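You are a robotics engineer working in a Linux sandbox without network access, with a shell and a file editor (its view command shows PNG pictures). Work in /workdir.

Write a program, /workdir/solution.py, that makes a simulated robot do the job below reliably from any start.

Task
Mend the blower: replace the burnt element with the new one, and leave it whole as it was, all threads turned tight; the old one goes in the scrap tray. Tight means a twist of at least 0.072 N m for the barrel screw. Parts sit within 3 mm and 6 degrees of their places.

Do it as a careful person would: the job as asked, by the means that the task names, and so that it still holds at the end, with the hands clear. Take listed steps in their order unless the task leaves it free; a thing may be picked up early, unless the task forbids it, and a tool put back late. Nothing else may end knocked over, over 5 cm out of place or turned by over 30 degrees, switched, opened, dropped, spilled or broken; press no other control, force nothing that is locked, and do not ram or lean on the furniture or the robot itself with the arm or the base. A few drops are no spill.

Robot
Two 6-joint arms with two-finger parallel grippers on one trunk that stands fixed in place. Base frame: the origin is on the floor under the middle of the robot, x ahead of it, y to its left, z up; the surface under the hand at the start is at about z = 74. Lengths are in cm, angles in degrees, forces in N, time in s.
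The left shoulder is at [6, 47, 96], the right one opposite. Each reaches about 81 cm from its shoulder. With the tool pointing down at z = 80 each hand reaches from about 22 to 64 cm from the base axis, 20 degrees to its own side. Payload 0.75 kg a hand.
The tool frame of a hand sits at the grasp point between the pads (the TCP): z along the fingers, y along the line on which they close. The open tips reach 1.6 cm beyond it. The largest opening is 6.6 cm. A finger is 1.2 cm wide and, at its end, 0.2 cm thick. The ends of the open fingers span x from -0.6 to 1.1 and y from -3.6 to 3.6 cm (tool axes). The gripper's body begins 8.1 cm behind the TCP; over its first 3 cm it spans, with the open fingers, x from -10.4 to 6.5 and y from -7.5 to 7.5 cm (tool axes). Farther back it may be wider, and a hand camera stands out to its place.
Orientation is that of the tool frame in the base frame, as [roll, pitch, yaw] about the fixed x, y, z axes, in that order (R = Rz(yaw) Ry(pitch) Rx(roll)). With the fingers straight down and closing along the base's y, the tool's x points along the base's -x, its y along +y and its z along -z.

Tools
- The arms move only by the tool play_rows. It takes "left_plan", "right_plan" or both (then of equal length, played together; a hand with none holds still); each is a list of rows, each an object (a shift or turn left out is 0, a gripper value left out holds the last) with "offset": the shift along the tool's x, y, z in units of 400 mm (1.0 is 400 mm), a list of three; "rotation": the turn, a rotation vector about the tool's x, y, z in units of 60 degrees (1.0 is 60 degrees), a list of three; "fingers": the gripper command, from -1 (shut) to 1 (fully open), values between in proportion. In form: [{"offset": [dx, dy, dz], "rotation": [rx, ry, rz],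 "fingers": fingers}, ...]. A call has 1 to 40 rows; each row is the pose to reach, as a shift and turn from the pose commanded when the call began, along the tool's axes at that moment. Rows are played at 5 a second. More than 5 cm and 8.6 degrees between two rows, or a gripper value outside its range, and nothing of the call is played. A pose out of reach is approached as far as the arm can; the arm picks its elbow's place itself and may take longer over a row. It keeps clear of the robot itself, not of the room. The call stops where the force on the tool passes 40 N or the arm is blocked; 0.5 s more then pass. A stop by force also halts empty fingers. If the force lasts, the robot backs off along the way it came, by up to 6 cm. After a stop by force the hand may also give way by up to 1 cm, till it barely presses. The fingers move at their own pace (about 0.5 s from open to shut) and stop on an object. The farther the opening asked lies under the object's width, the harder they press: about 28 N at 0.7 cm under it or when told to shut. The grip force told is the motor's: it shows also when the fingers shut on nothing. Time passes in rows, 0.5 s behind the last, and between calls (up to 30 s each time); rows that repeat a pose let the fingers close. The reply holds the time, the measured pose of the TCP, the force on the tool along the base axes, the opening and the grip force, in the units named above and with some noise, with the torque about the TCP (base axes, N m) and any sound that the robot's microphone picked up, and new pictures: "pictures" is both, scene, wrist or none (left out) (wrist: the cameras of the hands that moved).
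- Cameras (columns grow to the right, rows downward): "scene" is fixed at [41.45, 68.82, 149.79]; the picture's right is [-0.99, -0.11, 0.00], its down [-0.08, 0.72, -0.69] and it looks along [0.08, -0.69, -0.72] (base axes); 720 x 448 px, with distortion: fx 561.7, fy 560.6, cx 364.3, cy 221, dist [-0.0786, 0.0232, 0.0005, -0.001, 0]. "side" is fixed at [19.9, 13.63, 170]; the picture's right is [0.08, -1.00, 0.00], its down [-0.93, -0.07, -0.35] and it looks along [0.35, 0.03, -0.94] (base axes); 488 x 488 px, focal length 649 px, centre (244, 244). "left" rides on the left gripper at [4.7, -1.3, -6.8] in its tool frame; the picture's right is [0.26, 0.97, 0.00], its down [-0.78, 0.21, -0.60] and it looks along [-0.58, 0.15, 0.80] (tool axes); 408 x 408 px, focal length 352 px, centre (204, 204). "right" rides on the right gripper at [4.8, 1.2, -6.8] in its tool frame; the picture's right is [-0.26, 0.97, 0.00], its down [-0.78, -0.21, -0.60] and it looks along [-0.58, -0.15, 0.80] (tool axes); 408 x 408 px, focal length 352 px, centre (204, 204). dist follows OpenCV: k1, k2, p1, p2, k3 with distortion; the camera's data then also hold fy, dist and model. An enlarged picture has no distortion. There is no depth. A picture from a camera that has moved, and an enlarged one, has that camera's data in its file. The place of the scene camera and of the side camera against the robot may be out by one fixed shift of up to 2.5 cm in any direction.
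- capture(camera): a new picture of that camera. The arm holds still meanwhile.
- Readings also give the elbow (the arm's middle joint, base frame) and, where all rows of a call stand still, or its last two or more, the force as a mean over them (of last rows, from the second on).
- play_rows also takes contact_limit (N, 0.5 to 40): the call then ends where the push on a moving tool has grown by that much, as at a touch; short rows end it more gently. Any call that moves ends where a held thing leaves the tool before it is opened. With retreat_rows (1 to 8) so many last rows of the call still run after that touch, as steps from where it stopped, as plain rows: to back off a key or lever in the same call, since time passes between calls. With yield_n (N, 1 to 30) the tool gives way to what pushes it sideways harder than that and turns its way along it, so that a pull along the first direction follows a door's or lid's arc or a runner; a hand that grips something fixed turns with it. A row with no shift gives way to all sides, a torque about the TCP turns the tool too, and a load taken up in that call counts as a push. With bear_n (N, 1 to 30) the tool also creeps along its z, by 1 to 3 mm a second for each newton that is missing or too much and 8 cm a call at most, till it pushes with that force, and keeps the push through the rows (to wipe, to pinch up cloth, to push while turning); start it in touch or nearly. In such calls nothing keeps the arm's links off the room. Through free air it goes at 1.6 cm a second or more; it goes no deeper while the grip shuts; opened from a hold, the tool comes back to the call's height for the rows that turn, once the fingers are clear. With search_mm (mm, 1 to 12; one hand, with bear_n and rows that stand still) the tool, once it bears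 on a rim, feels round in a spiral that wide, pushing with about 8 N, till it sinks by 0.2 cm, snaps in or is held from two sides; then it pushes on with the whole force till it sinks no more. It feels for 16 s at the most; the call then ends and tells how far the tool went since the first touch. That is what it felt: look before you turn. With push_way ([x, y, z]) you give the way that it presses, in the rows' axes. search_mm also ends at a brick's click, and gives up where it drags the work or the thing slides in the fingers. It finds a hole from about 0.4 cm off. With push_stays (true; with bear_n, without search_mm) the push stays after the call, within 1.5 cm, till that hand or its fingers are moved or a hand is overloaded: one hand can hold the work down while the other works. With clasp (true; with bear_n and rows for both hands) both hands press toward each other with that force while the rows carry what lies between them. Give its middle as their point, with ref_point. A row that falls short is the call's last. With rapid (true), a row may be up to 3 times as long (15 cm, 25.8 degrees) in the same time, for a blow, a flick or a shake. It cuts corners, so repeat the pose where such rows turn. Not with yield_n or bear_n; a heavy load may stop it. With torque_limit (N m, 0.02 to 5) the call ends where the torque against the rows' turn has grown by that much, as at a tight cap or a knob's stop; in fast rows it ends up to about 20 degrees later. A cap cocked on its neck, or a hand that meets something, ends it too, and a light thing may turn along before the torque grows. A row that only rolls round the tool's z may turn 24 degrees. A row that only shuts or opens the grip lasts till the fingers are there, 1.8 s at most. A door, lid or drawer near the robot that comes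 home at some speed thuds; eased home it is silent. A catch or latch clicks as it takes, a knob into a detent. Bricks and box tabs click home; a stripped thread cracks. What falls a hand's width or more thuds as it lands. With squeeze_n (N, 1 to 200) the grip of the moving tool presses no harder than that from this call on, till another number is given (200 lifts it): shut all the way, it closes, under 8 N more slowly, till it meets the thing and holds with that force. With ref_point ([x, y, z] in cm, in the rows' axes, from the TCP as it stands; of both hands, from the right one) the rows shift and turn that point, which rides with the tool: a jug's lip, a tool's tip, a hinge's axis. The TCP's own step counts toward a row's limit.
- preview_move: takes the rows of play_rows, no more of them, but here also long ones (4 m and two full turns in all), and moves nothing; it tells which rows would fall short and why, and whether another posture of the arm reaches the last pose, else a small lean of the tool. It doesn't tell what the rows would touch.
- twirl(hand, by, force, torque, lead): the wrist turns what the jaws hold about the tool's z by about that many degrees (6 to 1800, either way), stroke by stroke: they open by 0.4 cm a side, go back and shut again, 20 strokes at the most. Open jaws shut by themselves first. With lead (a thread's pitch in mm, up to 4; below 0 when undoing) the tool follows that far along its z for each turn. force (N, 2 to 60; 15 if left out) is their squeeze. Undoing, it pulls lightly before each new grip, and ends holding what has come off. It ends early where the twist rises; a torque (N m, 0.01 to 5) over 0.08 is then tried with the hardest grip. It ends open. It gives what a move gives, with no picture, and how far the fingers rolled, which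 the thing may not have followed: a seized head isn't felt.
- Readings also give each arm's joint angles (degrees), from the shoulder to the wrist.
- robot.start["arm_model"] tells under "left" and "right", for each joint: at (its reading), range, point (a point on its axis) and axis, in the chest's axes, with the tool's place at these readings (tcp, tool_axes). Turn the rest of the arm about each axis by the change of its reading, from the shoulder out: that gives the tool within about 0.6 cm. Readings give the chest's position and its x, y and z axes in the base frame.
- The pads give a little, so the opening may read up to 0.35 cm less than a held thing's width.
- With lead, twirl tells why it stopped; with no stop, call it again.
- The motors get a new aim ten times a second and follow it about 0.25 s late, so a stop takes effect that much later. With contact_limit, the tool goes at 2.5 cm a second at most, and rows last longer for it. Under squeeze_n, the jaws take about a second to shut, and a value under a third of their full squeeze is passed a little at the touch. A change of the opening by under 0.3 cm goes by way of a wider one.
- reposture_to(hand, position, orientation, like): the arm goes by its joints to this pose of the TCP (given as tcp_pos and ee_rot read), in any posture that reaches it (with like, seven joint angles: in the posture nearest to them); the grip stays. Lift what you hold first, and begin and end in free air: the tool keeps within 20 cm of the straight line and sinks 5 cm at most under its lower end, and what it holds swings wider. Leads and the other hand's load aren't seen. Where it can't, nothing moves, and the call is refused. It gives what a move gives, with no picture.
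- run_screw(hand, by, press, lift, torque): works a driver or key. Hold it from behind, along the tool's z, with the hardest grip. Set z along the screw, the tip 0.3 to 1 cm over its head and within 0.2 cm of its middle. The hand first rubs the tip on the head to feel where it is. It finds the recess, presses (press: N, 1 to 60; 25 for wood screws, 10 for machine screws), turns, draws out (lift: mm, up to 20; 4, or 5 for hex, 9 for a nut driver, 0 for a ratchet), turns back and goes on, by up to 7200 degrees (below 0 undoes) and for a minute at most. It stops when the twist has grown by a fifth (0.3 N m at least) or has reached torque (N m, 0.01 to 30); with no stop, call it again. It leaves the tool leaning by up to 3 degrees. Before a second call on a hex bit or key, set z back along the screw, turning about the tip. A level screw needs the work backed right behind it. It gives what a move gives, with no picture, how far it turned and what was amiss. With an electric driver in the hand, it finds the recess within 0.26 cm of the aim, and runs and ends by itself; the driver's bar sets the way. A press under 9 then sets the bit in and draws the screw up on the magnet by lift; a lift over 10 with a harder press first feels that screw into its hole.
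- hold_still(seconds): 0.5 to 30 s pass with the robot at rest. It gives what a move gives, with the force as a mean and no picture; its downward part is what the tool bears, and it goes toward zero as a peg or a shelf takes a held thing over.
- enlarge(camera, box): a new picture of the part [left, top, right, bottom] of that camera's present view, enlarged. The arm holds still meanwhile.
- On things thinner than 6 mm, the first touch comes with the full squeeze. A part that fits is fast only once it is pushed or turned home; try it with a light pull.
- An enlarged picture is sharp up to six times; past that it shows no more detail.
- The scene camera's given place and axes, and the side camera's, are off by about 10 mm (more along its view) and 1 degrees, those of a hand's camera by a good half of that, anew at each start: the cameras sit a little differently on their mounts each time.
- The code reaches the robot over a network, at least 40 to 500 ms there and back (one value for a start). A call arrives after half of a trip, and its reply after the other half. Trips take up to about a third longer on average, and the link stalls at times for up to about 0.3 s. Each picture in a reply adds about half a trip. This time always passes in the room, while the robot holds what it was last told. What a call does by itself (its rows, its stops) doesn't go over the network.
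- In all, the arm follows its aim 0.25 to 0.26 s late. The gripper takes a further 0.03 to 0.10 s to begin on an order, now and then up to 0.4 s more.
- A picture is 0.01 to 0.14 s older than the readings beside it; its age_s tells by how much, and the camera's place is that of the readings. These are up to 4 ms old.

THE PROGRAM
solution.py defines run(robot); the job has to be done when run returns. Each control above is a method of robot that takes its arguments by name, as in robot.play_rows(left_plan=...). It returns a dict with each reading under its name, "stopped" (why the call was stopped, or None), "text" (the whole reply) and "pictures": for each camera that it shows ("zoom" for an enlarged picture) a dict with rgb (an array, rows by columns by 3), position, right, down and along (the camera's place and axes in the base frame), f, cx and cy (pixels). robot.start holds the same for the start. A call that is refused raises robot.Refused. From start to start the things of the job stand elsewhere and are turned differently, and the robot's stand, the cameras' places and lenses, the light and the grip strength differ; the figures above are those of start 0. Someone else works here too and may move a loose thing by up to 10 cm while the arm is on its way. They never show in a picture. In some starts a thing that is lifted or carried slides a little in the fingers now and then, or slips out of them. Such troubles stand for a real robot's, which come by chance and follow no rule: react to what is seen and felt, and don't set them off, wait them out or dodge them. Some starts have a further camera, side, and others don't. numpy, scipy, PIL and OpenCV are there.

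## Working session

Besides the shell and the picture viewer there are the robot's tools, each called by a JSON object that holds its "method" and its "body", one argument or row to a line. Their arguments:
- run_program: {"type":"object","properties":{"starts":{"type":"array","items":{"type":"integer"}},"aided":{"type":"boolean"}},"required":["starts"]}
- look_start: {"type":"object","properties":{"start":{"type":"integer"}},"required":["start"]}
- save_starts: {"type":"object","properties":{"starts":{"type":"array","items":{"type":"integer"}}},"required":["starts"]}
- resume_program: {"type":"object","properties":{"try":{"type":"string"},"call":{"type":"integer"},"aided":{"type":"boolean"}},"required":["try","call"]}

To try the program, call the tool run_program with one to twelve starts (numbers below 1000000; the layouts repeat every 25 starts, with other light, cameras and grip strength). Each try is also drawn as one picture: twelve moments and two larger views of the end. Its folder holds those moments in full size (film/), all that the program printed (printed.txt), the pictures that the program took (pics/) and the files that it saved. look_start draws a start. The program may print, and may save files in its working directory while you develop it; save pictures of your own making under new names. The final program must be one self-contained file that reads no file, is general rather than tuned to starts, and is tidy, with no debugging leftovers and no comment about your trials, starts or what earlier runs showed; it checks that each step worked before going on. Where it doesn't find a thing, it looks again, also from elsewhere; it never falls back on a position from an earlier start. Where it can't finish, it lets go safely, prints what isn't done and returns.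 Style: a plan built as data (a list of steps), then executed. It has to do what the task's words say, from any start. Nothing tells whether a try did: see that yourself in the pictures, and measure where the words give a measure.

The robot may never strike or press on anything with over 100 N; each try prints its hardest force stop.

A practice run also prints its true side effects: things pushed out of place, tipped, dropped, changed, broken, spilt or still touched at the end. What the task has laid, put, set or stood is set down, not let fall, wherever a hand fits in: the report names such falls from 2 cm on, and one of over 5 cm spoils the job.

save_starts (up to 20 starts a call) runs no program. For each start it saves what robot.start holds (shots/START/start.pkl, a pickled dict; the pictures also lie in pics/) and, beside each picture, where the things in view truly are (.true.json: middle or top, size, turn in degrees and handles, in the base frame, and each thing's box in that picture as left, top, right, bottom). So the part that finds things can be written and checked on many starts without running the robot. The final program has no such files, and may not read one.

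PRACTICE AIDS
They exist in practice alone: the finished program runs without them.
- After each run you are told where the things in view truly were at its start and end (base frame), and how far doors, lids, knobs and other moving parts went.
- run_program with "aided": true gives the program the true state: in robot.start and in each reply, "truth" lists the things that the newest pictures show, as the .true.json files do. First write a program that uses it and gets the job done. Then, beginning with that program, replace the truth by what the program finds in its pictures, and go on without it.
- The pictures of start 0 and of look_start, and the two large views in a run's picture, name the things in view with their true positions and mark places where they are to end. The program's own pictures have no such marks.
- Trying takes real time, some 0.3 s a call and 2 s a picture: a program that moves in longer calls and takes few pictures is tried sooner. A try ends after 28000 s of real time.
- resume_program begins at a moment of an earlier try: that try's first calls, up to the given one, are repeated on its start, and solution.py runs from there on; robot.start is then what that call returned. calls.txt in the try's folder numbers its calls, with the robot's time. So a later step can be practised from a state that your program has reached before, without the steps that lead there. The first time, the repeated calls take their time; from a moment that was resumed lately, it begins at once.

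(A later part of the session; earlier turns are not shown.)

```bash
cd /workdir; cp -r dev/src dev/src_bak4; cat dev/src/i_hands.py
```

```text
# ---------------------------------------------------------------- handling

# How far above its foot a thing is gripped from behind and from the side,
# the opening that the jaws then read, and how hard they squeeze.
Hold = collections.namedtuple("Hold", "behind beside width squeeze")
HOLDS = {"nozzle": Hold(2.55, 1.3, 3.15, 200), "guard": Hold(5.0, 4.2, 4.35, 20), "barrel": Hold(6.2, 2.8, 3.2, 15),
         "sleeve": Hold(4.2, 0.9, 2.75, 4), "burnt element": Hold(3.9, 0.75, 2.15, 25),
         "new element": Hold(3.9, 0.75, 2.15, 25), "driver": Hold(12.85, 10.9, 2.4, 200)}
# The play of a thing in the jaws, as a rule and after it has slid; and the larger slides, rolls and swings.
IN_JAWS = vec(0.1, 0.04, 0.1, 0.7, 1.5, 0.7)
SLID = vec(0.5, 0.05, 0.7, 1, 9, 7)
SLIPS = list(itertools.product((0, -1.5, 1.5), (0, 30, -30, 60), (0, 18, -18, 40, -40)))


class Hands(Eyes):
    """Picks things up, passes them from hand to hand and sets them down.

    The left hand holds things from behind, along their axis; the right one from the side.
    """

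    def __init__(self, robot):
        super().__init__(robot)
        self.taken_from = {}
        self.failed_grips = collections.Counter()

    def aim(self, thing, base, p, R, point=ORIGIN):
        """What gives a held thing this pose on a base: a place, the tool's axes, and the tool's point for it."""
        at, axes = self.world.relative(base, None)
        return at + axes @ (p + R @ point), axes @ R @ thing.R.T, thing.p + thing.R @ point

    @staticmethod
    def grip_point(thing):
        """The point of a held thing's axis that is nearest to the TCP, in the thing's frame."""
        return Z * (-thing.p @ thing.R[:, 2])

    def back_off(self, arm):
        """Draws a hand back along its fingers until it is clear of everything."""
        room, (p, R) = Room(self.world, arm), arm.pose()
        for distance in range(16):
            goal = p - distance * R[:, 2]
            if min(room.clearance(goal, R), room.height(goal, R)) > 1.3:
                break
        if distance:
            arm.move(goal - 0.5 * R[:, 2], R, step=1.5)

    def close_in(self, arm, grip, look, back, aside=0):
        """Brings the open jaws to a grip from this far back, and to the camera's side; looks on the way."""
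        p, R = grip()
        self.travel(arm, p + R @ vec(aside, 0, -back), R)
        for rest in (2.5, 0):
            look(rest)
            p, R = grip()
            arm.go(p - rest * R[:, 2], R, within=0.1, step=2)
        look(None)
        arm.settle(*grip(), within=0.07)

    def shut(self, arm, thing):
        """Shuts the jaws on a thing, which from then on rides with the hand."""
        hold = HOLDS[thing.name]
        p, R = self.world.relative(thing, arm)
        arm.set_fingers(0, 6, squeeze_n=hold.squeeze)
        if abs(arm.gap - hold.width) > 0.45:
            arm.set_fingers(hold.width + 1.5)
            raise Trouble(f"the jaws missed the {thing.name}")
        point = Z * (-p @ R[:, 2])
        centred = swing(R[:, 2], R[:, 2] * (1, 0, 1)) @ R
        self.world.put(thing, arm, (p + R @ point) * (1, 0, 1) - centred @ point, centred, IN_JAWS, point)

    @staticmethod
    def is_gripped(thing):
        return thing.parent.gap > HOLDS[thing.name].width - 0.7

    def regard(self, thing, play=IN_JAWS):
        """Learns how a held thing sits in the jaws."""
        arm, world, pivot = thing.parent, self.world, self.grip_point(thing)
        if not self.is_gripped(thing):
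            self.lose(thing, "has left the jaws")
        self.view = world.snap(arm)
        if not (world.make_out(arm, self.view, thing, (play, SLID), pivot, WELL_SEEN)
                or world.make_out(arm, self.view, thing, [SLID], pivot, WELL_SEEN + 0.1, SLIPS)):
            raise Trouble(f"the {thing.name} does not show in the jaws")

    def release(self, thing, base, p, R, spread):
        """Opens the jaws on a thing that now rests on a base, and takes the hand away."""
        arm = thing.parent
        arm.set_fingers(arm.OPENING if abs(thing.R[2, 2]) > 0.8 else arm.gap + 1.2, 3)
        self.world.put(thing, base, p, R, spread, thing.model.middle)
        self.back_off(arm)

    def grip_from_above(self, thing, look):
        """The left hand grips a standing thing."""
        arm, world, height = self.left, self.world, HOLDS[thing.name].behind
        camera = heading(bearing(arm.chain.shoulder - world.place_of(thing)))
        if thing.name == "barrel":
            camera = along(world.relative(thing, None)[1][:, 0], camera)

        def grip():
            p, R = world.relative(thing, None)
            return p + R[:, 2] * height, frame(-R[:, 2], camera)

        arm.set_fingers(arm.OPENING)
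        self.close_in(arm, grip, look, thing.model.top - height + 6, 5)
        self.shut(arm, thing)

    def pick_standing(self, thing):
        self.stand_by(self.right)
        self.grip_from_above(thing, lambda rest: self.check_on(self.left, thing, SHIFTED * (1 if rest else 0.2)))
        self.back_off(self.left)
        self.regard(thing)

    def grip_from_side(self, room, thing, height, way):
        """The grip on a lying thing with the fingertips just off the mat, the camera toward its foot or top."""
        p, R = self.world.relative(thing, None)
        point = p + R[:, 2] * height
        axes = room.arm.leaned(point, frame(R[:, 2] * R[2, 2] - Z, -way * R[:, 2]), ORIGIN)
        return point + axes[:, 2] * min(room.height(point, axes) - 0.15, 0) / -axes[2, 2], axes

    def pick_lying(self, thing):
        """Picks a thing up from the side: if it can be done, so that it is ready to be handed over."""
        world, hold, choices = self.world, HOLDS[thing.name], []
        opening = hold.width + 1.6
        if thing.name == "new element":
            self.find_pins(thing)
        for arm in world.arms:
            room = Room(world, arm, opening, but=(thing, self.other(arm)))
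            for height, way in itertools.product(hold.beside + vec(0, 1.9, 3.4), (1, -1)):
                p, R = self.grip_from_side(room, thing, height, way)
                q, lean = arm.joints_for(p, R), angle_between(R[:, 2], -Z)
                if q is not None and abs(q[5]) < 165 and lean < 40:
                    ready = arm is self.right and way == 1 and height == hold.beside and lean < 11
                    merit = (10 * room.clearance(p, R, 0.5) + 2 * ready - 3 * self.failed_grips[arm.side, height, way]
                             - 0.1 * lean - 0.1 * abs(height - thing.model.top / 2))
                    choices.append((merit, room, height, way))
        if not choices:
            raise Trouble(f"the {thing.name} is out of reach")
        _, room, height, way = max(choices, key=lambda choice: choice[0])
        arm = room.arm
        self.stand_by(self.other(arm))
        arm.set_fingers(arm.OPENING)

        def look(rest):
            self.check_on(arm, thing, SHIFTED * (1 if rest else 0.2))
            if rest == 0:
                arm.set_fingers(opening)
                self.failed_grips[arm.side, height, way] += 1

        self.close_in(arm, lambda: self.grip_from_side(room, thing, height, way), look, 11)
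        rested = world.relative(thing, self.board)
        self.shut(arm, thing)
        self.failed_grips.clear()
        self.taken_from.setdefault(thing.name, rested)
        p, R = arm.pose()
        arm.move(p + 2.5 * Z, R, step=1)
        self.regard(thing)

    def lowered(self, room, thing, p, R, floor):
        """The aim at which a held thing, or else a fingertip, meets the floor."""
        at, axes, about = self.aim(thing, self.board, p, R, thing.model.middle)
        for _ in range(3):
            at = at + Z * (floor - room.height(at - axes @ about, axes))
            axes = room.arm.leaned(at, axes, about)
        return at, axes, about

    def set_down(self, thing, p, R, floor=0.0, look=()):
        """Sets a held thing down in this pose on the board; returns with the hand clear of it."""
        arm, world = thing.parent, self.world
        for height in (6, 1.5):
            at, axes, about = self.lowered(Room(world, arm), thing, p, R, floor)
            (self.travel if height > 2 else Arm.go)(arm, at + height * Z, axes, about)
            self.regard(thing)
            for other in (self.blower, self.board):
                world.observe(arm, self.view, other)
            for other in look:
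                if not world.make_out(arm, self.view, other, [SHIFTED / 2], other.model.middle, 0.4):
                    self.lose(other, "is not where it was")
        room = Room(world, arm, arm.gap + 1.2)
        at, axes, about = self.lowered(room, thing, p, R, floor)
        arm.go(at + 0.5 * Z, axes, about, within=0.1, step=1)
        arm.nudge(at + 0.1 * Z, axes, about)
        arm.nudge(at - 0.25 * Z, axes, about, free=False)
        here, turned = world.relative(thing, self.board)
        middle = here + turned @ thing.model.middle
        rested = swing(turned[:, 2], R[:, 2]) @ turned
        middle[2] = (p + R @ thing.model.middle)[2]
        self.release(thing, self.board, middle - rested @ thing.model.middle, rested, (0.2, 0.2, 0.03, 0.3, 0.3, 2))

    def free_spots(self, arm, merit):
        """Places on the mat, best first: clear of other things, and as the merit of their true place says."""
        room = Room(self.world, arm, but=self.world.arms)
        spots = np.array([(x, y, 0) for x in range(-14, 12, 2) for y in range(-36, 37, 2)], float)
        p, R = self.world.relative(self.board, None)
        places = spots @ R.T + p
        return spots[np.argsort([-merit(place, free) for place, free in zip(places, room.others.query(places + Z)[0])])]

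    def park(self, thing):
        """Stands the thing in the left hand on a free place of the mat, turned as it is."""
        shoulder = self.left.chain.shoulder
        spot = self.free_spots(self.left, lambda place, free: min(free, 10)
                               - 0.03 * max(abs(norm((place - shoulder)[:2]) - 41) - 6, 0) ** 2 + 0.02 * place[1])[0]
        R = self.world.relative(thing, self.board)[1]
        self.set_down(thing, spot, swing(R[:, 2], Z) @ R)

    def lay_down(self, thing, spots, floor, suits=lambda p, R: True, look=()):
        """Lays a thing that is held from the side at the first of these spots where the hand fits."""
        arm, world = thing.parent, self.world
        room = Room(world, arm, arm.gap + 1.2, but=[self.other(arm)])
        height, lying_axes = RESTS[thing.name][0]
        up = bearing(-thing.R[2])
        for spot in spots:
            choices = []
            for yaw in range(0, 360, 15):
                R = turn(Z * yaw) @ lying_axes @ turn(-Z * up)
                p = spot + (floor + height) * Z - R @ thing.model.middle
                at, axes, about = self.lowered(room, thing, p, R, floor)
                q = arm.joints_for(at - axes @ about, axes)
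                slope = abs(np.degrees(np.arcsin((axes @ thing.R)[2, 2])))
                if q is not None and abs(q[5]) < 150 and slope < 7 and suits(p, R):
                    choices.append((room.clearance(at - axes @ about, axes, 1.5) - 0.002 * abs(q[5]) - 0.03 * slope, p, R))
            merit, p, R = max(choices, key=lambda choice: choice[0], default=(0, None, None))
            if merit > 0.7:
                return self.set_down(thing, p, R, floor, look)
        raise Trouble(f"there is no place to lay the {thing.name}")

    def lay_handily(self, thing):
        """Lays a thing down where the right hand can pick it up well."""
        arm, right = thing.parent, self.right.chain.shoulder
        self.stand_by(self.other(arm))

        def merit(place, free):
            return (min(free, 5) - 0.4 * max(norm((place - right)[:2]) - 56, 0)
                    - 0.2 * max(norm((place - arm.chain.shoulder)[:2]) - 56, 0))

        def suits(p, R):
            at, axes = self.world.relative(self.board, None)
            return angle_between(-axes @ R[:, 2], (right - at - axes @ p) * (1, 1, 0)) < 125

        self.lay_down(thing, self.free_spots(arm, merit)[:40], 0, suits)

    def meeting(self, thing):
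        """The pose in which the holder offers a thing: upright, over the mat, where both hands have room."""
        world, left, right, hold = self.world, self.left, self.right, HOLDS[thing.name]
        holder, best = thing.parent, (-np.inf, None)
        rooms = {arm: Room(world, arm, but=world.arms) for arm in world.arms}
        for x, y in itertools.product((-13, -9, -5), range(-32, 1, 3)):
            spot = world.place_of(self.board, vec(x, y, 15))
            axis = unit(Z + 0.2 * heading(bearing(left.chain.shoulder - spot)))
            ahead = heading(bearing(spot - right.chain.shoulder))
            ahead = ahead - Z * (ahead @ axis) / axis[2]
            across = along(np.cross(axis, ahead), left.chain.shoulder - spot)
            poses = {right: (spot, frame(ahead, -axis)), left: (spot + (hold.behind - hold.beside) * axis, frame(-axis, across))}
            ends = [(arm, p - back * R[:, 2], R) for arm, (p, R) in poses.items()
                    for back in (0, 7 if arm is right else thing.model.top - hold.behind + 5)]
            if all(arm.joints_for(p, R) is not None for arm, p, R in ends):
                merit = (min(rooms[arm].clearance(p, R, 5) for arm, p, R in ends)
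                         - 0.1 * norm(spot - left.chain.shoulder) + 0.03 * x)
                best = max(best, (merit, (spot, poses[holder][1])), key=lambda choice: choice[0])
        if best[1] is None:
            raise Trouble("there is no place for the hands to meet")
        spot, R = best[1]
        return spot, R @ swing(thing.R[:, 2], -X if holder is right else -Z), thing.p + thing.R[:, 2] * hold.beside

    def offer(self, thing):
        """Holds a thing out to the other hand."""
        taker = self.other(thing.parent)
        self.stand_by(taker)
        taker.set_fingers(taker.OPENING)
        self.travel(thing.parent, *self.meeting(thing))
        self.regard(thing)

    def crosswise_grip(self, thing):
        """The other hand's grip on an offered thing: its fingers close crosswise to those that hold it."""
        (p, R), hold, across = self.world.relative(thing, None), HOLDS[thing.name], thing.parent.pose()[1][:, 1]
        if thing.parent is self.right:
            return p + R[:, 2] * hold.behind, frame(-R[:, 2], along(across, self.left.chain.shoulder - p))
        ahead = frame(R[:, 2], along(across, p - self.right.chain.shoulder))[:, 0]
        return p + R[:, 2] * hold.beside - 0.4 * ahead, frame(ahead, -R[:, 2])

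    def shows_to_taker(self, thing):
        """The other hand's camera learns where an offered thing is."""
        taker = self.other(thing.parent)
        self.see(taker, thing.parent)
        plays = 2 * IN_JAWS, 5 * IN_JAWS
        return self.world.make_out(taker, self.view, thing, plays, self.grip_point(thing), WELL_SEEN)

    def sight_pins(self, thing):
        """The right camera learns how the pins of the element in the left hand are rolled."""
        world, arm = self.world, self.right
        self.offer(thing)
        p, R = self.crosswise_grip(thing)
        self.travel(arm, p - 6 * R[:, 2], R)
        self.shows_to_taker(thing)
        self.view = world.snap(arm, world.place_of(thing), 5)
        rolls = [turn(Z * roll) for roll in range(-90, 90, 10)]
        scores = world.pin_scores(arm, self.view, thing, rolls)
        thing.R = thing.R @ rolls[scores.argmax()]
        world.loosen(thing, (0, 0, 0, 0, 0, 8), axes=thing.R)
        if scores.max() < 0.35 or world.observe(arm, self.view, thing) < WELL_SEEN:
            raise Trouble(f"the {thing.name} does not show its pins")
        self.part_hands()

    def hand_over(self, thing):
        """Passes a thing to the other hand."""
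        giver, taker = thing.parent, self.other(thing.parent)
        self.offer(thing)

        def look(rest):
            if not self.shows_to_taker(thing) and rest:
                raise Trouble(f"the {taker.side} camera does not show the {thing.name}")
            if not rest:
                self.see(giver, thing, taker)

        back = thing.model.top - HOLDS[thing.name].behind + 5 if taker is self.left else 7
        self.close_in(taker, lambda: self.crosswise_grip(thing), look, back)
        self.shut(taker, thing)
        giver.set_fingers(giver.OPENING, 3)
        self.back_off(giver)
        self.regard(thing)
        self.stand_by(self.left)
        self.stand_by(giver)

    def is_held_well(self, thing):
        """Whether a thing sits in its hand as that hand is meant to hold it."""
        hold, (x, _, _) = HOLDS[thing.name], thing.p
        if thing.parent is self.right:
            return angle_between(thing.R[:, 2], -X) < 14 and abs(self.grip_point(thing)[2] - hold.beside) < 0.5
        return (angle_between(thing.R[:, 2], -Z) < 9 and abs(self.grip_point(thing)[2] - hold.behind) < 1
                and (thing.name != "driver" or abs(x) < 0.45))

    def locate(self, thing):
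        """Finds a thing that is lost. A part of the stack may have fallen onto its seat."""
        if thing.name in SEATS:
            self.check_blower()
            thing.model = MODELS[thing.name]
            self.world.put(thing, self.blower, SEATS[thing.name] * Z, UPRIGHT, (0.05, 0.05, 0.2, 1, 1, 3))
            if self.see(self.left, thing, around=self.world.place_of(thing, thing.model.middle), width=14) > 0.7:
                return
            thing.p = None
        self.seek(thing)

    def fetch(self, thing, arm):
        """Gets a thing from wherever it is: into the left hand from behind, or the right one from the side."""
        for _ in range(9):
            if thing.p is None:
                self.locate(thing)
            elif thing.parent is self.blower:
                self.pull_off(thing)
            elif thing.parent is self.board:
                (self.pick_standing if thing.R[2, 2] > 0.9 else self.pick_lying)(thing)
            elif self.is_held_well(thing):
                if thing.parent is arm:
                    return
                self.hand_over(thing)
            elif angle_between(thing.R[:, 2], -Z) > 45:
                self.lay_handily(thing)
            elif RESTS[thing.name][0][1][2, 2] > 0.9:
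                self.park(thing)
            else:
                self.hand_over(thing)
        raise Trouble(f"the {thing.name} cannot be gripped well")
```

```bash
cd /workdir; cat dev/src/j_job.py
```

```text
# ---------------------------------------------------------------- the job

# For each part: the height of its foot where it meets what it goes onto, and whether it snaps in.
Fit = collections.namedtuple("Fit", "entry snaps")
FITS = {"new element": Fit(0.9, True), "sleeve": Fit(5.2, False), "barrel": Fit(6.8, False),
        "guard": Fit(4.8, False), "nozzle": Fit(7.5, True)}
NUDGED = vec(0.06, 0.06, 0.005, 0.02, 0.02, 0.6)
SEATED = vec(0.03, 0.03, 0.03, 0.3, 0.3, 0.7)
# The height of the bit in a tight screw, how far a screw rises until it is free, and how far in one stroke.
BIT_HEIGHT, THREAD, RISE = 0.56, 0.47, 0.055
STROKE, TIGHT_TORQUE = 270, 0.18
# The height of a tight screw's top.
HEAD_HEIGHT = 0.77
TRIAL_OFFSETS = [ORIGIN, ORIGIN] + [0.09 * heading(angle) for angle in range(0, 360, 60)]
UNDO_SCREWS = [("undo", 0), ("undo", 1), ("put_back", "driver")]


class Job(Hands):
    """The steps of the repair. Each may be called again after it has failed."""

    def __init__(self, robot):
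        super().__init__(robot)
        self.levels = [BIT_HEIGHT] * len(SCREW_HOLES)

    def stack_height(self):
        return max([part.p[2] + part.model.top for part in self.world.riders(self.blower)], default=0)

    def height_of(self, thing):
        return self.world.relative(thing, self.blower)[0][2]

    def look_at_blower(self, around=None, width=None):
        """The left camera learns where the blower and its outermost part are."""
        arm, world = self.left, self.world
        self.view = world.snap(arm, around, width)
        world.make_out(arm, self.view, self.blower, (NUDGED, 10 * NUDGED), ORIGIN, 0.4)
        world.observe(arm, self.view, self.board)
        return [world.observe(arm, self.view, part) for part in world.riders(self.blower)[-1:]]

    def shows_on_top(self):
        return min(self.look_at_blower()) > WELL_SEEN

    def gauge(self, thing, play=IN_JAWS):
        """Learns how the held part stands to the blower; returns the height of its foot."""
        self.regard(thing, play)
        self.look_at_blower()
        self.world.observe(self.left, self.view, thing)
        return self.height_of(thing)

    def pull_off(self, thing):
        """Grips the outermost part and draws it straight up until it is free."""
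        def look(_):
            if not self.shows_on_top():
                raise Trouble(f"the {thing.name} does not show on the blower")

        arm, rested = self.left, (thing.p, thing.R)
        self.stand_by(self.right)
        self.grip_from_above(thing, look)
        p, R = arm.pose()
        for _ in range(5):
            if arm.pose()[0][2] < p[2] + 0.7:
                arm.push(0.5 * Z)
        if self.gauge(thing, IN_JAWS * (1, 1, 5, 1, 1, 1)) < SEATS[thing.name] + 0.4:
            self.release(thing, self.blower, *rested, SEATED)
            raise Trouble(f"the {thing.name} does not come off", UNDO_SCREWS if thing.name == "barrel" else ())
        arm.move(p + (self.stack_height() - SEATS[thing.name] + 2.2) * Z, R, step=0.9)
        self.regard(thing)

    def wrist_for(self, thing, p, R):
        """The angle of the last joint at which the held thing has this pose on the board."""
        at, axes, _ = self.aim(thing, self.board, p, R)
        return wrap(bearing(axes[:, 0]) - bearing(thing.parent.chain.shoulder - at))

    def either_way(self, thing, p, yaw):
        """Of two turns of the held thing, half a turn apart, the one that is easier for the wrist."""
        return min((turn(Z * yaw), turn(Z * (yaw + 180))), key=lambda R: abs(self.wrist_for(thing, p, R)))

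    def take_off(self, name):
        """Takes a part off and stands it aside; the barrel on the bar, which leaves room for its screws."""
        thing = self.world[name]
        if thing.p is None:
            self.locate(thing)
        if thing.parent is self.blower:
            self.pull_off(thing)
        if thing.parent is self.left and name == "barrel":
            self.set_down(thing, BAR_TOP, self.either_way(thing, BAR_TOP, 90), floor=BAR_TOP[2])
        elif thing.parent is self.left:
            self.park(thing)

    def is_in_tray(self, thing):
        p, R = self.world.relative(thing, self.world["tray"])
        return thing.parent is self.board and np.all(np.abs(p + R @ thing.model.middle) < (5.5, 4, 3))

    def scrap(self, name):
        thing, tray = self.world[name], self.world["tray"]
        self.find(tray.name)
        if thing.p is None:
            self.locate(thing)
        if self.is_in_tray(thing):
            return
        self.fetch(thing, self.right)
        self.stand_by(self.left)
        self.face(self.right, self.world.place_of(tray), 30)
        self.check_on(self.right, tray)
        spots = [(tray.p + x * tray.R[:, 0]) * (1, 1, 0) for x in (0, -1.5, 1.5)]
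        self.lay_down(thing, spots, TRAY_FLOOR, look=[tray])
        self.forget(thing)
        self.seek(thing)
        if not self.is_in_tray(thing):
            raise Trouble(f"the {name} is not in the tray")

    def steer(self, thing, R, height, how, offset=ORIGIN, **options):
        """Brings the foot of the held part to this height over the plate."""
        how(self.left, *self.aim(thing, self.blower, offset + height * Z, R), **options)

    def start_on(self, thing, R):
        """Gets the held part started on what it goes onto; where it catches, tries a little to the side."""
        entry, clear = FITS[thing.name].entry, self.stack_height()
        self.steer(thing, R, clear + 3, self.travel)
        for height in (clear + 1.5, entry + 0.4):
            self.gauge(thing)
            self.steer(thing, R, height, Arm.go, within=0.1, step=1.2)
        for offset in TRIAL_OFFSETS:
            self.steer(thing, R, entry + 0.3, Arm.settle, offset)
            self.gauge(thing, IN_JAWS / 2)
            self.steer(thing, R, entry + 0.3, Arm.settle, offset, within=0.05)
            self.steer(thing, R, entry, Arm.nudge, offset)
            self.steer(thing, R, entry - 0.5, Arm.nudge, offset, free=False)
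            if self.gauge(thing, IN_JAWS * (1, 1, 3, 1, 1, 1)) < entry - 0.25:
                return
        raise Trouble(f"the {thing.name} does not go on")

    def is_fast(self):
        """Presses the held part harder until it snaps in; if it is silent, tries it with a light pull."""
        for _ in range(3):
            if not self.link.heard("snap"):
                self.left.push(-0.3 * Z)
        return self.link.heard("snap") or self.left.push(0.1 * Z) + self.left.push(0.35 * Z) < 0.15

    def press_down(self, thing, R, offset=ORIGIN):
        for height in (0, -0.3):
            self.steer(thing, R, SEATS[thing.name] + height, Arm.nudge, offset, free=False)

    def is_down(self, thing):
        return self.gauge(thing, IN_JAWS * (1, 1, 3, 1, 1, 1)) < SEATS[thing.name] + 0.2

    def screw_heads(self, risen, half):
        """What the present picture shows where the heads of the barrel's screws are if they stand upright."""
        p, R = self.world.seen_from(self.left, self.world["barrel"])
        return [self.view.patch(p + R @ (hole + (HEAD_HEIGHT + risen) * Z), R, half) for hole in SCREW_HOLES]

    def seat_barrel(self, barrel):
        """Lowers the barrel until both its screws stand in their holes. One that misses tips over, and looks different."""
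        for offset in 2 * TRIAL_OFFSETS:
            self.steer(barrel, UPRIGHT, 1.3, Arm.go, within=0.2, step=0.7)
            self.gauge(barrel)
            hanging = self.screw_heads(0, 0.32)
            self.steer(barrel, UPRIGHT, 0.95, Arm.settle, offset / 2, within=0.06)
            self.steer(barrel, UPRIGHT, 0.45, Arm.nudge, offset / 2)
            self.press_down(barrel, UPRIGHT)
            if not self.is_down(barrel):
                continue
            if all(cv2.matchTemplate(now, before, cv2.TM_CCOEFF_NORMED).max() > 0.58
                   for now, before in zip(self.screw_heads(THREAD, 0.52), hanging)):
                return True
        return False

    def seat(self, thing, R):
        """Takes a part that is started all the way down; returns whether it is home."""
        seat = SEATS[thing.name]
        if self.height_of(thing) > seat + 1.5:
            self.steer(thing, R, seat + 1.2, Arm.move, step=0.7)
            self.gauge(thing)
            self.steer(thing, R, seat + 1.1, Arm.settle, within=0.06)
            self.steer(thing, R, seat + 0.5, Arm.nudge)
        self.press_down(thing, R)
        return self.is_fast() if FITS[thing.name].snaps else self.is_down(thing)

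    def put_on(self, name):
        thing, R = self.world[name], UPRIGHT
        self.fetch(thing, self.left)
        if name == "new element":
            self.sight_pins(thing)
            R = self.either_way(thing, ORIGIN, 0)
        self.link.sounds.clear()
        self.start_on(thing, R)
        if not (self.seat_barrel(thing) if name == "barrel" else self.seat(thing, R)):
            raise Trouble(f"the {name} does not go home")
        self.release(thing, self.blower, SEATS[name] * Z, R, SEATED)
        if not self.shows_on_top():
            self.lose(thing, "does not show on its seat")

    def put_back(self, name):
        thing = self.world[name]
        self.fetch(thing, self.right)
        p, R = self.taken_from[name]
        self.set_down(thing, p, R @ turn(-Z * bearing(-thing.R[2])) @ turn(Z * bearing(R[2])))
        self.stand_by(self.right)

    def steer_bit(self, spot, height, how, **options):
        """Brings the driver's tip to this height over a spot of the plate."""
        place = self.world.place_of(self.blower, spot + height * Z)
        how(self.left, place, frame(-Z, self.left.pose()[1][:, 0]), self.world["driver"].p, **options)

    def carry_bit(self, place):
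        self.travel(self.left, place, downward(bearing(self.left.chain.shoulder - place)), self.world["driver"].p)

    def sight_tip(self):
        """Learns just where the driver's tip is, with the plain mat behind it."""
        driver, arm = self.world["driver"], self.left
        spot = self.free_spots(arm, lambda place, free: min(free, 8) - 0.05 * norm(place - arm.chain.shoulder))[0]
        self.carry_bit(self.world.place_of(self.board, spot + 8 * Z))
        self.regard(driver, IN_JAWS * (1, 1, 2, 1, 1, 12))
        self.view = self.world.snap(arm, self.world.place_of(driver), 4.5)
        plays, rolls = (IN_JAWS * (0.5, 0.5, 0.5, 0.5, 0.5, 5), 2 * IN_JAWS), [(0, roll, 0) for roll in (0, 20, -20, 45)]
        if not self.world.make_out(arm, self.view, driver, plays, self.grip_point(driver), 0.6, rolls):
            raise Trouble("the driver's tip does not show")

    def look_at_bit(self):
        """Learns where the driver's tip is on the blower, and returns that."""
        if min(self.look_at_blower(self.world.place_of(self.world["driver"]), 7)) < 0.3:
            raise Trouble("the barrel does not show beside the driver's tip")
        return self.world.relative(self.world["driver"], self.blower)[0]

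    def bring_bit(self, screw):
        """Takes the driver's tip to a screw. A touch on the plate beside it tells how far the tip stands out."""
        driver, beside = self.world["driver"], turn(-50 * Z) @ SCREW_HOLES[screw]
        for _ in range(3):
            self.fetch(driver, self.left)
            self.sight_tip()
            if self.is_held_well(driver):
                break
        self.carry_bit(self.world.place_of(self.blower, beside + 10 * Z))
        for height in (5, 0.9):
            self.look_at_blower()
            self.steer_bit(beside, height, Arm.go, step=2)
        for depth in (0.45, 0.8, 1.15):
            self.steer_bit(beside, 0.65 - depth, Arm.nudge, free=False)
            self.steer_bit(beside, -depth, Arm.nudge, free=False)
            if self.look_at_bit()[2] > 0.25 - depth:
                self.world.loosen(driver, (0, 0, 0.3, 0, 0, 0))
                self.world.touch(driver, self.blower, beside, (9, 9, 0.01))
                return self.steer_bit(beside, self.levels[screw] + 0.8, Arm.move)
        raise Trouble("the driver's tip does not meet the plate")

    def stroke(self, screw, way):
        """Sets the bit into a screw and swings the wrist once. Returns whether that met the torque."""
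        arm, hole, level = self.left, SCREW_HOLES[screw], self.levels[screw]
        is_firm = level < BIT_HEIGHT + 2.5 * RISE
        arm.roll(arm.q[5] - way * STROKE / 2)
        self.steer_bit(hole, level + 0.65, Arm.settle, within=0.15)
        self.look_at_bit()
        for tries_left in (3, 2, 1, 0):
            self.steer_bit(hole, level + 0.6, Arm.settle, within=0.09)
            self.steer_bit(hole, level + 0.2, Arm.nudge)
            self.steer_bit(hole, level - (0.45 if is_firm or way > 0 else 0.2), Arm.nudge, free=False)
            miss = self.world.relative(self.world["driver"], self.blower)[0] - hole - level * Z
            if norm(miss[:2]) < 0.18 and miss[2] < 0.18 or not tries_left:
                break
            self.lift_bit(screw)
        limit = TIGHT_TORQUE * (2 if is_firm and way < 0 else 1)
        return (arm.roll(way * STROKE, 12 if is_firm else 22, torque_limit=limit)
                and arm.roll(way * min(40, 170 - abs(arm.q[5])), 8, torque_limit=limit))

    def lift_bit(self, screw):
        arm, driver = self.left, self.world["driver"]
        height = self.height_of(driver)
        arm.nudge(arm.point(driver.p) + 0.8 * Z, arm.pose()[1], driver.p)
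        if self.height_of(driver) < height + 0.55:
            self.steer_bit(SCREW_HOLES[screw], height + 0.8, Arm.nudge)

    def drive(self, screw, way, is_done):
        """Works a screw, stroke by stroke. The bit's height tells whether it sat in the screw, and how far that is out."""
        driver, hole, levels, doubts = self.world["driver"], SCREW_HOLES[screw], [], 0
        self.bring_bit(screw)
        for _ in range(20):
            resists = self.stroke(screw, way)
            tip = self.look_at_bit() - hole
            sat = (norm(tip[:2]) < 0.35 and -0.2 < tip[2] - BIT_HEIGHT < THREAD + 0.2
                   and abs(tip[2] - self.levels[screw] + way * RISE / 2) < 0.14 + RISE * doubts)
            doubts = 0 if sat else doubts + 1
            if sat:
                self.world.loosen(driver, (0, 0, 0, 0.1, 0.4, 0), self.grip_point(driver))
                self.world.touch(driver, self.blower, hole, (0.05, 0.05, 9))
                self.levels[screw] = self.height_of(driver)
                levels.append(self.levels[screw])
            self.lift_bit(screw)
            done = sat and is_done(self.levels[screw] - BIT_HEIGHT, resists, levels)
            if done or resists or not sat:
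                self.steer_bit(hole, 10, Arm.move)
                if done:
                    return
                if doubts > 5:
                    break
                self.bring_bit(screw)
        raise Trouble(f"screw {screw + 1} does not come to its end")

    def undo(self, screw):
        """Turns a screw back until it has risen by its thread and rises no more."""
        def is_free(risen, resists, levels):
            stays = len(levels) > 3 and np.ptp(levels[-4:]) < 1.5 * RISE
            return risen > 0.7 * THREAD and (resists or stays or len(levels) > THREAD / RISE + 1)

        self.drive(screw, -1, is_free)

    def tighten(self, screw):
        """Turns a screw in until it is down and resists with the torque."""
        self.drive(screw, 1, lambda risen, resists, _: resists and risen < 0.4 * THREAD)

    def clear_hands(self):
        for arm in self.world.arms:
            self.back_off(arm)
            self.stand_by(arm)

    def recover(self):
        """After a setback: notes what has left the jaws, gets the hands clear and looks at the blower again."""
        self.link.call("hold_still", seconds=1)
        for arm in self.world.arms:
            thing = self.held_by(arm)
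            if thing is not None and not self.is_gripped(thing):
                self.forget(thing)
            if self.held_by(arm) is None:
                arm.set_fingers(arm.gap + 1.2)
            self.back_off(arm)
        self.world.doubt_arms()
        self.part_hands()
        if self.blower.p is not None:
            self.check_blower()

    def put_away(self, hand):
        """Sets down whatever a hand still holds."""
        thing = self.held_by(getattr(self, hand))
        if thing is not None and thing.parent is self.left and angle_between(thing.R[:, 2], -Z) < 45:
            (self.park if RESTS[thing.name][0][1][2, 2] > 0.9 else self.hand_over)(thing)
        if thing is not None and isinstance(thing.parent, Arm):
            self.lay_handily(thing)

    def let_go(self, hand):
        """The last resort: lowers a hand over a free place until its load rests on the mat, and opens it."""
        arm = getattr(self, hand)
        thing = self.held_by(arm)
        if thing is not None:
            spot = self.free_spots(arm, lambda place, free: min(free, 10) - 0.1 * norm(place - arm.chain.shoulder))[0]
            place, R = self.world.place_of(self.board, spot), arm.pose()[1]
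            self.travel(arm, place + Z * (3 - Room(self.world, arm).height(place, R)), R)
            for _ in range(12):
                if arm.push(-0.5 * Z) < 0.2:
                    break
            self.release(thing, self.board, *self.world.relative(thing, self.board), SHIFTED)

    def attempt(self, action, *arguments):
        """Does a step, and returns the trouble if there was one."""
        try:
            getattr(self, action)(*arguments)
        except Trouble as trouble:
            return trouble
        except (ValueError, np.linalg.LinAlgError) as fault:
            return Trouble(f"a reckoning failed ({fault})")
        return None


PLAN = [
    ("learn_mount", "right"),
    ("learn_mount", "left"),
    ("find_kit",),
    ("survey",),
    ("find", "tray"),
    ("find", "driver"),
    ("find", "new element"),
    ("take_off", "nozzle"),
    ("take_off", "guard"),
    *UNDO_SCREWS,
    ("take_off", "barrel"),
    ("take_off", "sleeve"),
    ("scrap", "burnt element"),
    ("put_on", "new element"),
    ("put_on", "sleeve"),
    ("put_on", "barrel"),
    ("tighten", 0),
    ("tighten", 1),
    ("put_back", "driver"),
    ("put_on", "guard"),
    ("put_on", "nozzle"),
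    ("clear_hands",),
]
RETREAT = [("put_away", "left"), ("put_away", "right"), ("let_go", "left"), ("let_go", "right"), ("clear_hands",)]
MOST_SETBACKS = 4


def describe(step):
    return " ".join(map(str, step)).replace("_", " ")


def execute(job, plan):
    """Works through a plan; a step that fails is tried again. Returns the steps that are not done."""
    steps, setbacks = collections.deque(plan), collections.Counter()
    while steps:
        step = steps[0]
        trouble = job.attempt(*step)
        if trouble is None:
            steps.popleft()
            continue
        print(f"Setback in '{describe(step)}': {trouble}")
        setbacks[step] += 1
        job.attempt("recover")
        if setbacks[step] > MOST_SETBACKS:
            break
        steps.extendleft(reversed(trouble.first))
    return steps


def run(robot):
    job = Job(robot)
    left_over = execute(job, PLAN)
    if left_over:
        for step in RETREAT:
            execute(job, [step])
        print("Not done:", "; ".join(map(describe, left_over)))
    else:
        print("The blower is mended.")
```

```bash
cd /workdir; cat dev/src/h_look.py dev/src/g_room.py
```

```text
# ---------------------------------------------------------------- looking

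def standing(name, yaws=(0,), foot=0.0):
    return [(foot + MODELS[name].middle[2], turn(Z * yaw)) for yaw in yaws]


def lying(height, yaws, rise=0.0):
    return [(height, frame(heading(yaw) + rise * Z, Z)) for yaw in yaws]


def disc(centre, radius):
    """Places all over the level round a centre."""
    steps = np.arange(-radius, radius, 0.55)
    return np.array([(centre[0] + x, centre[1] + y, 0) for x in steps for y in steps if np.hypot(x, y) < radius])


# The ways in which each thing may rest on the mat.
RESTS = {"driver": lying(1.35, range(0, 360, 9), rise=0.044), "tray": standing("tray", range(0, 180, 10)),
         "blower": standing("blower", range(0, 360, 9), PLATE_HEIGHT),
         "new element": lying(1.15, range(0, 180, 15)), "burnt element": lying(1.15, range(0, 180, 15)),
         "barrel": standing("barrel", range(0, 180, 15)), "sleeve": standing("sleeve"),
         "guard": standing("guard"), "nozzle": standing("nozzle")}
# The stack from the inside out, with the height of each part's foot over the plate.
SEATS = {"burnt element": 0, "new element": 0, "sleeve": 0, "barrel": 0, "guard": 0, "nozzle": 6.9}
SHIFTED = vec(0.4, 0.4, 0.02, 0.1, 0.1, 4)
WELL_SEEN = 0.55


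class Eyes:
    """Moves the hands through free air and finds things with their cameras."""

    def __init__(self, robot):
        self.link = Link(robot)
        self.world = World(self.link)
        self.left, self.right = self.world.arms
        self.board, self.blower = self.world["board"], self.world["blower"]
        self.last_seen = {"blower": (0, 0), "tray": (4, -26), "driver": (-9, -24), "new element": (4, -14)}

    def travel(self, arm, p, R, about=ORIGIN):
        """Takes a point of the tool to p, round whatever is in the way."""
        R = arm.leaned(p, R, about)
        for stop in Room(self.world, arm).route(arm.reach(p - R @ about, R)):
            arm.sweep(stop)

    def stand_by(self, arm):
        spot = arm.chain.shoulder + vec(24, -0.4 * arm.chain.shoulder[1], 10)
        if norm(arm.pose()[0] - spot) > 6:
            self.travel(arm, spot, downward(bearing(arm.chain.shoulder - spot)))

    def part_hands(self):
        """Both hands go to stand by. The left one goes first: it is the upper one where they meet."""
        self.stand_by(self.left)
        self.stand_by(self.right)

    def face(self, arm, target, distance, side=0, tilt=0):
        """Aims a hand's camera at a point: from the shoulder's side, or from so many degrees round it."""
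        at, axes = self.world.mounts[arm]
        sight = at + distance * axes @ unit(vec(0, -0.2, 1))
        room = Room(self.world, arm)
        for detour in (0, 30, -30, 60, -60, 100, -100):
            R = downward(bearing(arm.chain.shoulder - target) + side + detour) @ turn(Y * tilt)
            R = arm.leaned(target, R, sight)
            p = target - R @ sight
            if arm.joints_for(p, R) is not None and min(room.clearance(p, R), room.height(p, R)) > 1.5:
                return self.travel(arm, p, R)
        raise Trouble(f"the {arm.side} camera cannot be aimed at {np.round(target)}")

    def nearer_arm(self, target):
        """The free hand that is nearer to a point; the other one is taken out of its way."""
        free = [arm for arm in self.world.arms if self.held_by(arm) is None] or self.world.arms
        chosen = min(free, key=lambda arm: norm(arm.chain.shoulder - target))
        self.stand_by(self.other(chosen))
        return chosen

    def other(self, arm):
        return self.right if arm is self.left else self.left

    def held_by(self, arm):
        return next(iter(self.world.riders(arm)), None)

    def see(self, arm, *items, around=None, width=None):
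        """Takes a picture and learns from it; returns how much of the last item was found."""
        self.view = self.world.snap(arm, around, width)
        return [self.world.observe(arm, self.view, item) for item in items if self.is_known(item)][-1]

    @staticmethod
    def is_known(item):
        return isinstance(item, Arm) or item.p is not None

    def learn_mount(self, hand):
        """The fingers, at several openings, tell how the camera sits on the hand."""
        arm = getattr(self, hand)
        if arm is self.left:
            self.stand_by(self.right)
        for side in (0, 50, -50):
            self.face(arm, vec(44, 0.3 * arm.chain.shoulder[1], TABLE_HEIGHT), 44, side)
            found = []
            for opening in (3.2, 1.4, arm.OPENING):
                arm.set_fingers(opening)
                found.append(self.see(arm, arm))
            if min(found) > WELL_SEEN:
                return
        raise Trouble(f"the {arm.side} camera does not show its fingers clearly")

    def find_kit(self):
        world, arm = self.world, self.left
        rests = [(TABLE_HEIGHT + height, R) for height, R in RESTS["blower"]]
        for x, y, side in ((45, 16, 0), (45, 16, -50), (45, 34, 0), (45, -2, 0), (30, 16, 0), (58, 16, 0)):
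            self.face(arm, vec(x, y, TABLE_HEIGHT + 4), 44, side)
            view = world.snap(arm)
            if world.find(arm, view, self.blower, rests, disc((x, y), 20), depth=1.2):
                world.put(self.board, None, self.blower.p - PLATE_HEIGHT * Z, self.blower.R, (2, 2, 0.7, 0.1, 0.1, 3))
                world.put(self.blower, self.board, PLATE_HEIGHT * Z, UPRIGHT, (0.4, 0.4, 0.02, 0.03, 0.03, 3))
                for name, height in SEATS.items():
                    if name != "new element":
                        world.put(world[name], self.blower, height * Z, UPRIGHT, (0.04, 0.04, 0.03, 0.3, 0.3, 1))
                if all(world.observe(arm, view, thing) > 0.5 for thing in (self.blower, self.board)):
                    return
                for thing in world.things.values():
                    thing.parent = thing.p = None
        raise Trouble("the blower is not to be seen")

    def look_over(self, spot, distance, side):
        """Looks at a spot of the mat with the nearer hand's camera; returns that arm, or None if it cannot."""
        target = self.world.place_of(self.board, spot)
        arm = self.nearer_arm(target)
        try:
            self.face(arm, target, distance, side, 15)
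        except Trouble:
            return None
        self.see(arm, self.blower, self.board)
        return arm

    def seek(self, thing):
        """Searches the mat for a thing, first where it was last; a find has to show from a second side, too."""
        world, near, mistaken = self.world, self.last_seen[thing.name], [(999, 999, 0)]
        lookouts = [(*near[:2], 0), (*near[:2], 70), (0, 12, 0), (3, -18, -60), (-8, -22, 0), (0, 30, 0),
                    (6, 8, 80), (-8, 4, -70), (6, -32, 0)]
        thing.parent, thing.model = self.board, SKETCHES.get(thing.name, thing.model)
        room = Room(world, self.left, but=(self.board, self.right, thing, *world.riders(thing)))
        last = thing.p, thing.R
        for x, y, side in lookouts:
            arm = self.look_over(vec(x, y, 1), 38, side)
            (p, R), places = world.pose(self.board), disc((x, y), 17)
            free = (room.others.query((places + Z) @ R.T + p)[0] > 1) & (cKDTree(mistaken).query(places)[0] > 3)
            if arm and world.find(arm, self.view, thing, RESTS[thing.name], places[free]):
                if abs(thing.R[2, 2]) < 0.5:
                    world.loosen(thing, (0, 0, 0, 0, 0, 10), axes=thing.R)
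                world.observe(arm, self.view, thing)
                middle = thing.p + thing.R @ thing.model.middle
                arm = self.look_over(middle, 30, side - 50)
                if arm and world.make_out(arm, self.view, thing, [SHIFTED / 2], thing.model.middle, WELL_SEEN):
                    return
                mistaken.append(middle * (1, 1, 0))
                thing.p, thing.R = last
        raise Trouble(f"the {thing.name} is not to be seen")

    def find(self, name):
        if self.world[name].p is None:
            self.seek(self.world[name])

    def forget(self, thing):
        """Gives up what was believed of a thing, so that it is sought afresh."""
        p, R = self.world.relative(thing, self.board)
        self.last_seen[thing.name] = p + R @ thing.model.middle
        thing.parent, thing.p = self.board, None

    def lose(self, thing, why):
        self.forget(thing)
        raise Trouble(f"the {thing.name} {why}")

    def check_blower(self):
        """Looks at the blower from afar, and seeks it if it is not where it was."""
        self.stand_by(self.right)
        self.face(self.left, self.world.place_of(self.blower), 34, 0, 15)
        self.world.loosen(self.blower, SHIFTED)
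        if self.see(self.left, self.board, self.blower) < WELL_SEEN:
            self.seek(self.blower)

    def check_on(self, arm, thing, play=SHIFTED):
        """Looks at a thing that was left alone for a while, and learns where it is now."""
        self.see(arm, self.blower, self.board)
        if not self.world.make_out(arm, self.view, thing, (play, 3 * play), thing.model.middle, WELL_SEEN):
            self.lose(thing, "is not where it was")

    def find_pins(self, thing):
        """Learns from close by at which end of a lying element its pins are, and how they are rolled."""
        world, middle, thing.model = self.world, thing.model.middle, SKETCHES[thing.name]
        flips = [turn(X * end) @ turn(Z * roll) for end in (0, 180) for roll in range(0, 180, 12)]
        arm, scores = self.nearer_arm(world.place_of(thing, middle)), 0
        for side in (0, 60, -60, 120):
            self.face(arm, world.place_of(thing, middle), 19, side, 10)
            self.check_on(arm, thing)
            self.see(arm, thing, around=world.place_of(thing, middle), width=10)
            scores = scores + world.pin_scores(arm, self.view, thing, flips)
            worse, better = sorted(np.reshape(scores, (2, -1)).max(axis=1))
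            if better > 2 * worse + 0.7:
                flip, thing.model = flips[scores.argmax()], MODELS[thing.name]
                world.put(thing, self.board, thing.p + thing.R @ (middle - flip @ middle), thing.R @ flip,
                          (0.1, 0.1, 0.05, 1, 1, 1), middle)
                world.loosen(thing, (0, 0, 0, 0, 0, 6), axes=thing.R)
                world.observe(arm, self.view, thing)
                return
        self.lose(thing, "does not show its pins")

    def survey(self):
        """Learns from several views of the kit where the arms truly are."""
        world = self.world
        views = {self.left: ((0, -8, 34, 60, 0), (0, 10, 34, -80, 25), (0, 0, 30, 110, 15), (-4, 4, 28, 0, 20)),
                 self.right: ((0, -12, 40, 0, 0), (-6, -22, 30, 70, 20), (-2, -18, 30, -70, 5))}
        for arm in world.arms:
            found = []
            for x, y, distance, side, tilt in views[arm]:
                self.face(arm, world.place_of(self.board, vec(x, y, 4)), distance, side, tilt)
                found.append(self.see(arm, self.blower, self.board))
                for name in ("guard", "nozzle"):
                    world.observe(arm, self.view, world[name])
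            self.stand_by(arm)
            if max(found) < WELL_SEEN:
                raise Trouble(f"the {arm.side} camera does not show the kit")


# ---------------------------------------------------------------- keeping clear

class Room:
    """The free space round one hand and what it holds, as it is now."""

    # How far a way rises at its start, falls at its end, and keeps back toward the shoulder.
    DETOURS = [(0, 0, 0), (5, 0, 0), (0, 5, 0), (5, 5, 0), (12, 0, 0), (0, 12, 0), (12, 12, 0), (3, 3, 10),
               (22, 5, 0), (5, 22, 0), (12, 12, 12), (22, 22, 0), (22, 22, 12)]

    def __init__(self, world, arm, gap=None, but=()):
        world.catch_up()
        self.arm = arm
        self.own, others = [hand_model(arm.gap if gap is None else gap).cloud], [np.full((1, 3), 999.0)]
        for thing in world.things.values():
            if thing.p is None or thing in but:
                continue
            p, R = (thing.p, thing.R) if thing.parent is arm else world.pose(thing)
            (self.own if thing.parent is arm else others).append(thing.model.cloud @ R.T + p)
        for hand in world.arms:
            if hand is not arm and hand not in but:
                p, R = world.pose(hand)
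                others.append(hand_model(hand.gap).cloud @ R.T + p)
        self.floor = TABLE_HEIGHT
        if world["board"].p is not None:
            p, R = world.pose(world["board"])
            self.floor = p[2]
            others.append(BEYOND_MAT @ R.T + p)
        self.own, self.others = np.vstack(self.own), cKDTree(np.vstack(others))

    def clearance(self, p, R, most=3.0):
        """The least distance to another thing, with the tool at this pose."""
        return min(self.others.query(self.own @ R.T + p, distance_upper_bound=most)[0].min(), most)

    def height(self, p, R):
        return (self.own @ R[2]).min() + p[2] - self.floor

    def is_free(self, stops, margin):
        """Whether the way through these joint angles is free; its ends may be as tight as they are."""
        ends = [self.arm.pose_at(q) for q in (stops[0], stops[-1])]
        room = [min(self.clearance(*end), self.height(*end)) for end in ends]
        for a, b in zip(stops, stops[1:]):
            count = int(np.abs((b - a) * (1, 1, 1, 0.4, 0.5, 0.25)).max() / 2) + 2
            for share in np.linspace(0, 1, count):
                p, R = self.arm.pose_at(a + (b - a) * share)
                needed = min([margin] + [0.85 * free + 0.15 * norm(p - end[0]) for free, end in zip(room, ends)])
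                if min(self.clearance(p, R, margin), self.height(p, R)) < needed:
                    return False
        return True

    def aloft(self, q, lift, back):
        """Joint angles for the same axes, higher up and nearer to the shoulder."""
        p, R = self.arm.pose_at(q)
        inward = unit((self.arm.chain.shoulder - p) * (1, 1, 0))
        for extra in range(0, 30, 2):
            raised = self.arm.joints_for(p + lift * Z + (back + extra) * inward, R, q)
            if raised is not None:
                return raised
        return q

    def route(self, goal):
        """Joint angles through which the hand gets to the goal without touching anything."""
        here = self.arm.q
        p, R = self.arm.pose_at(here)
        drawn_back = [self.arm.joints_for(p - by * R[:, 2], R, here) for by in (3, 8)]
        starts = [[here]] + [[here, q] for q in drawn_back if q is not None]
        for margin, start, (rise, fall, back) in itertools.product((2.5, 1.2), starts, self.DETOURS):
            stops = start + [self.aloft(q, lift, back) for q, lift in ((start[-1], rise), (goal, fall)) if lift]
            if self.is_free(stops + [goal], margin):
                return stops[1:] + [goal]
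        raise Trouble(f"there is no free way for the {self.arm.side} hand")
```

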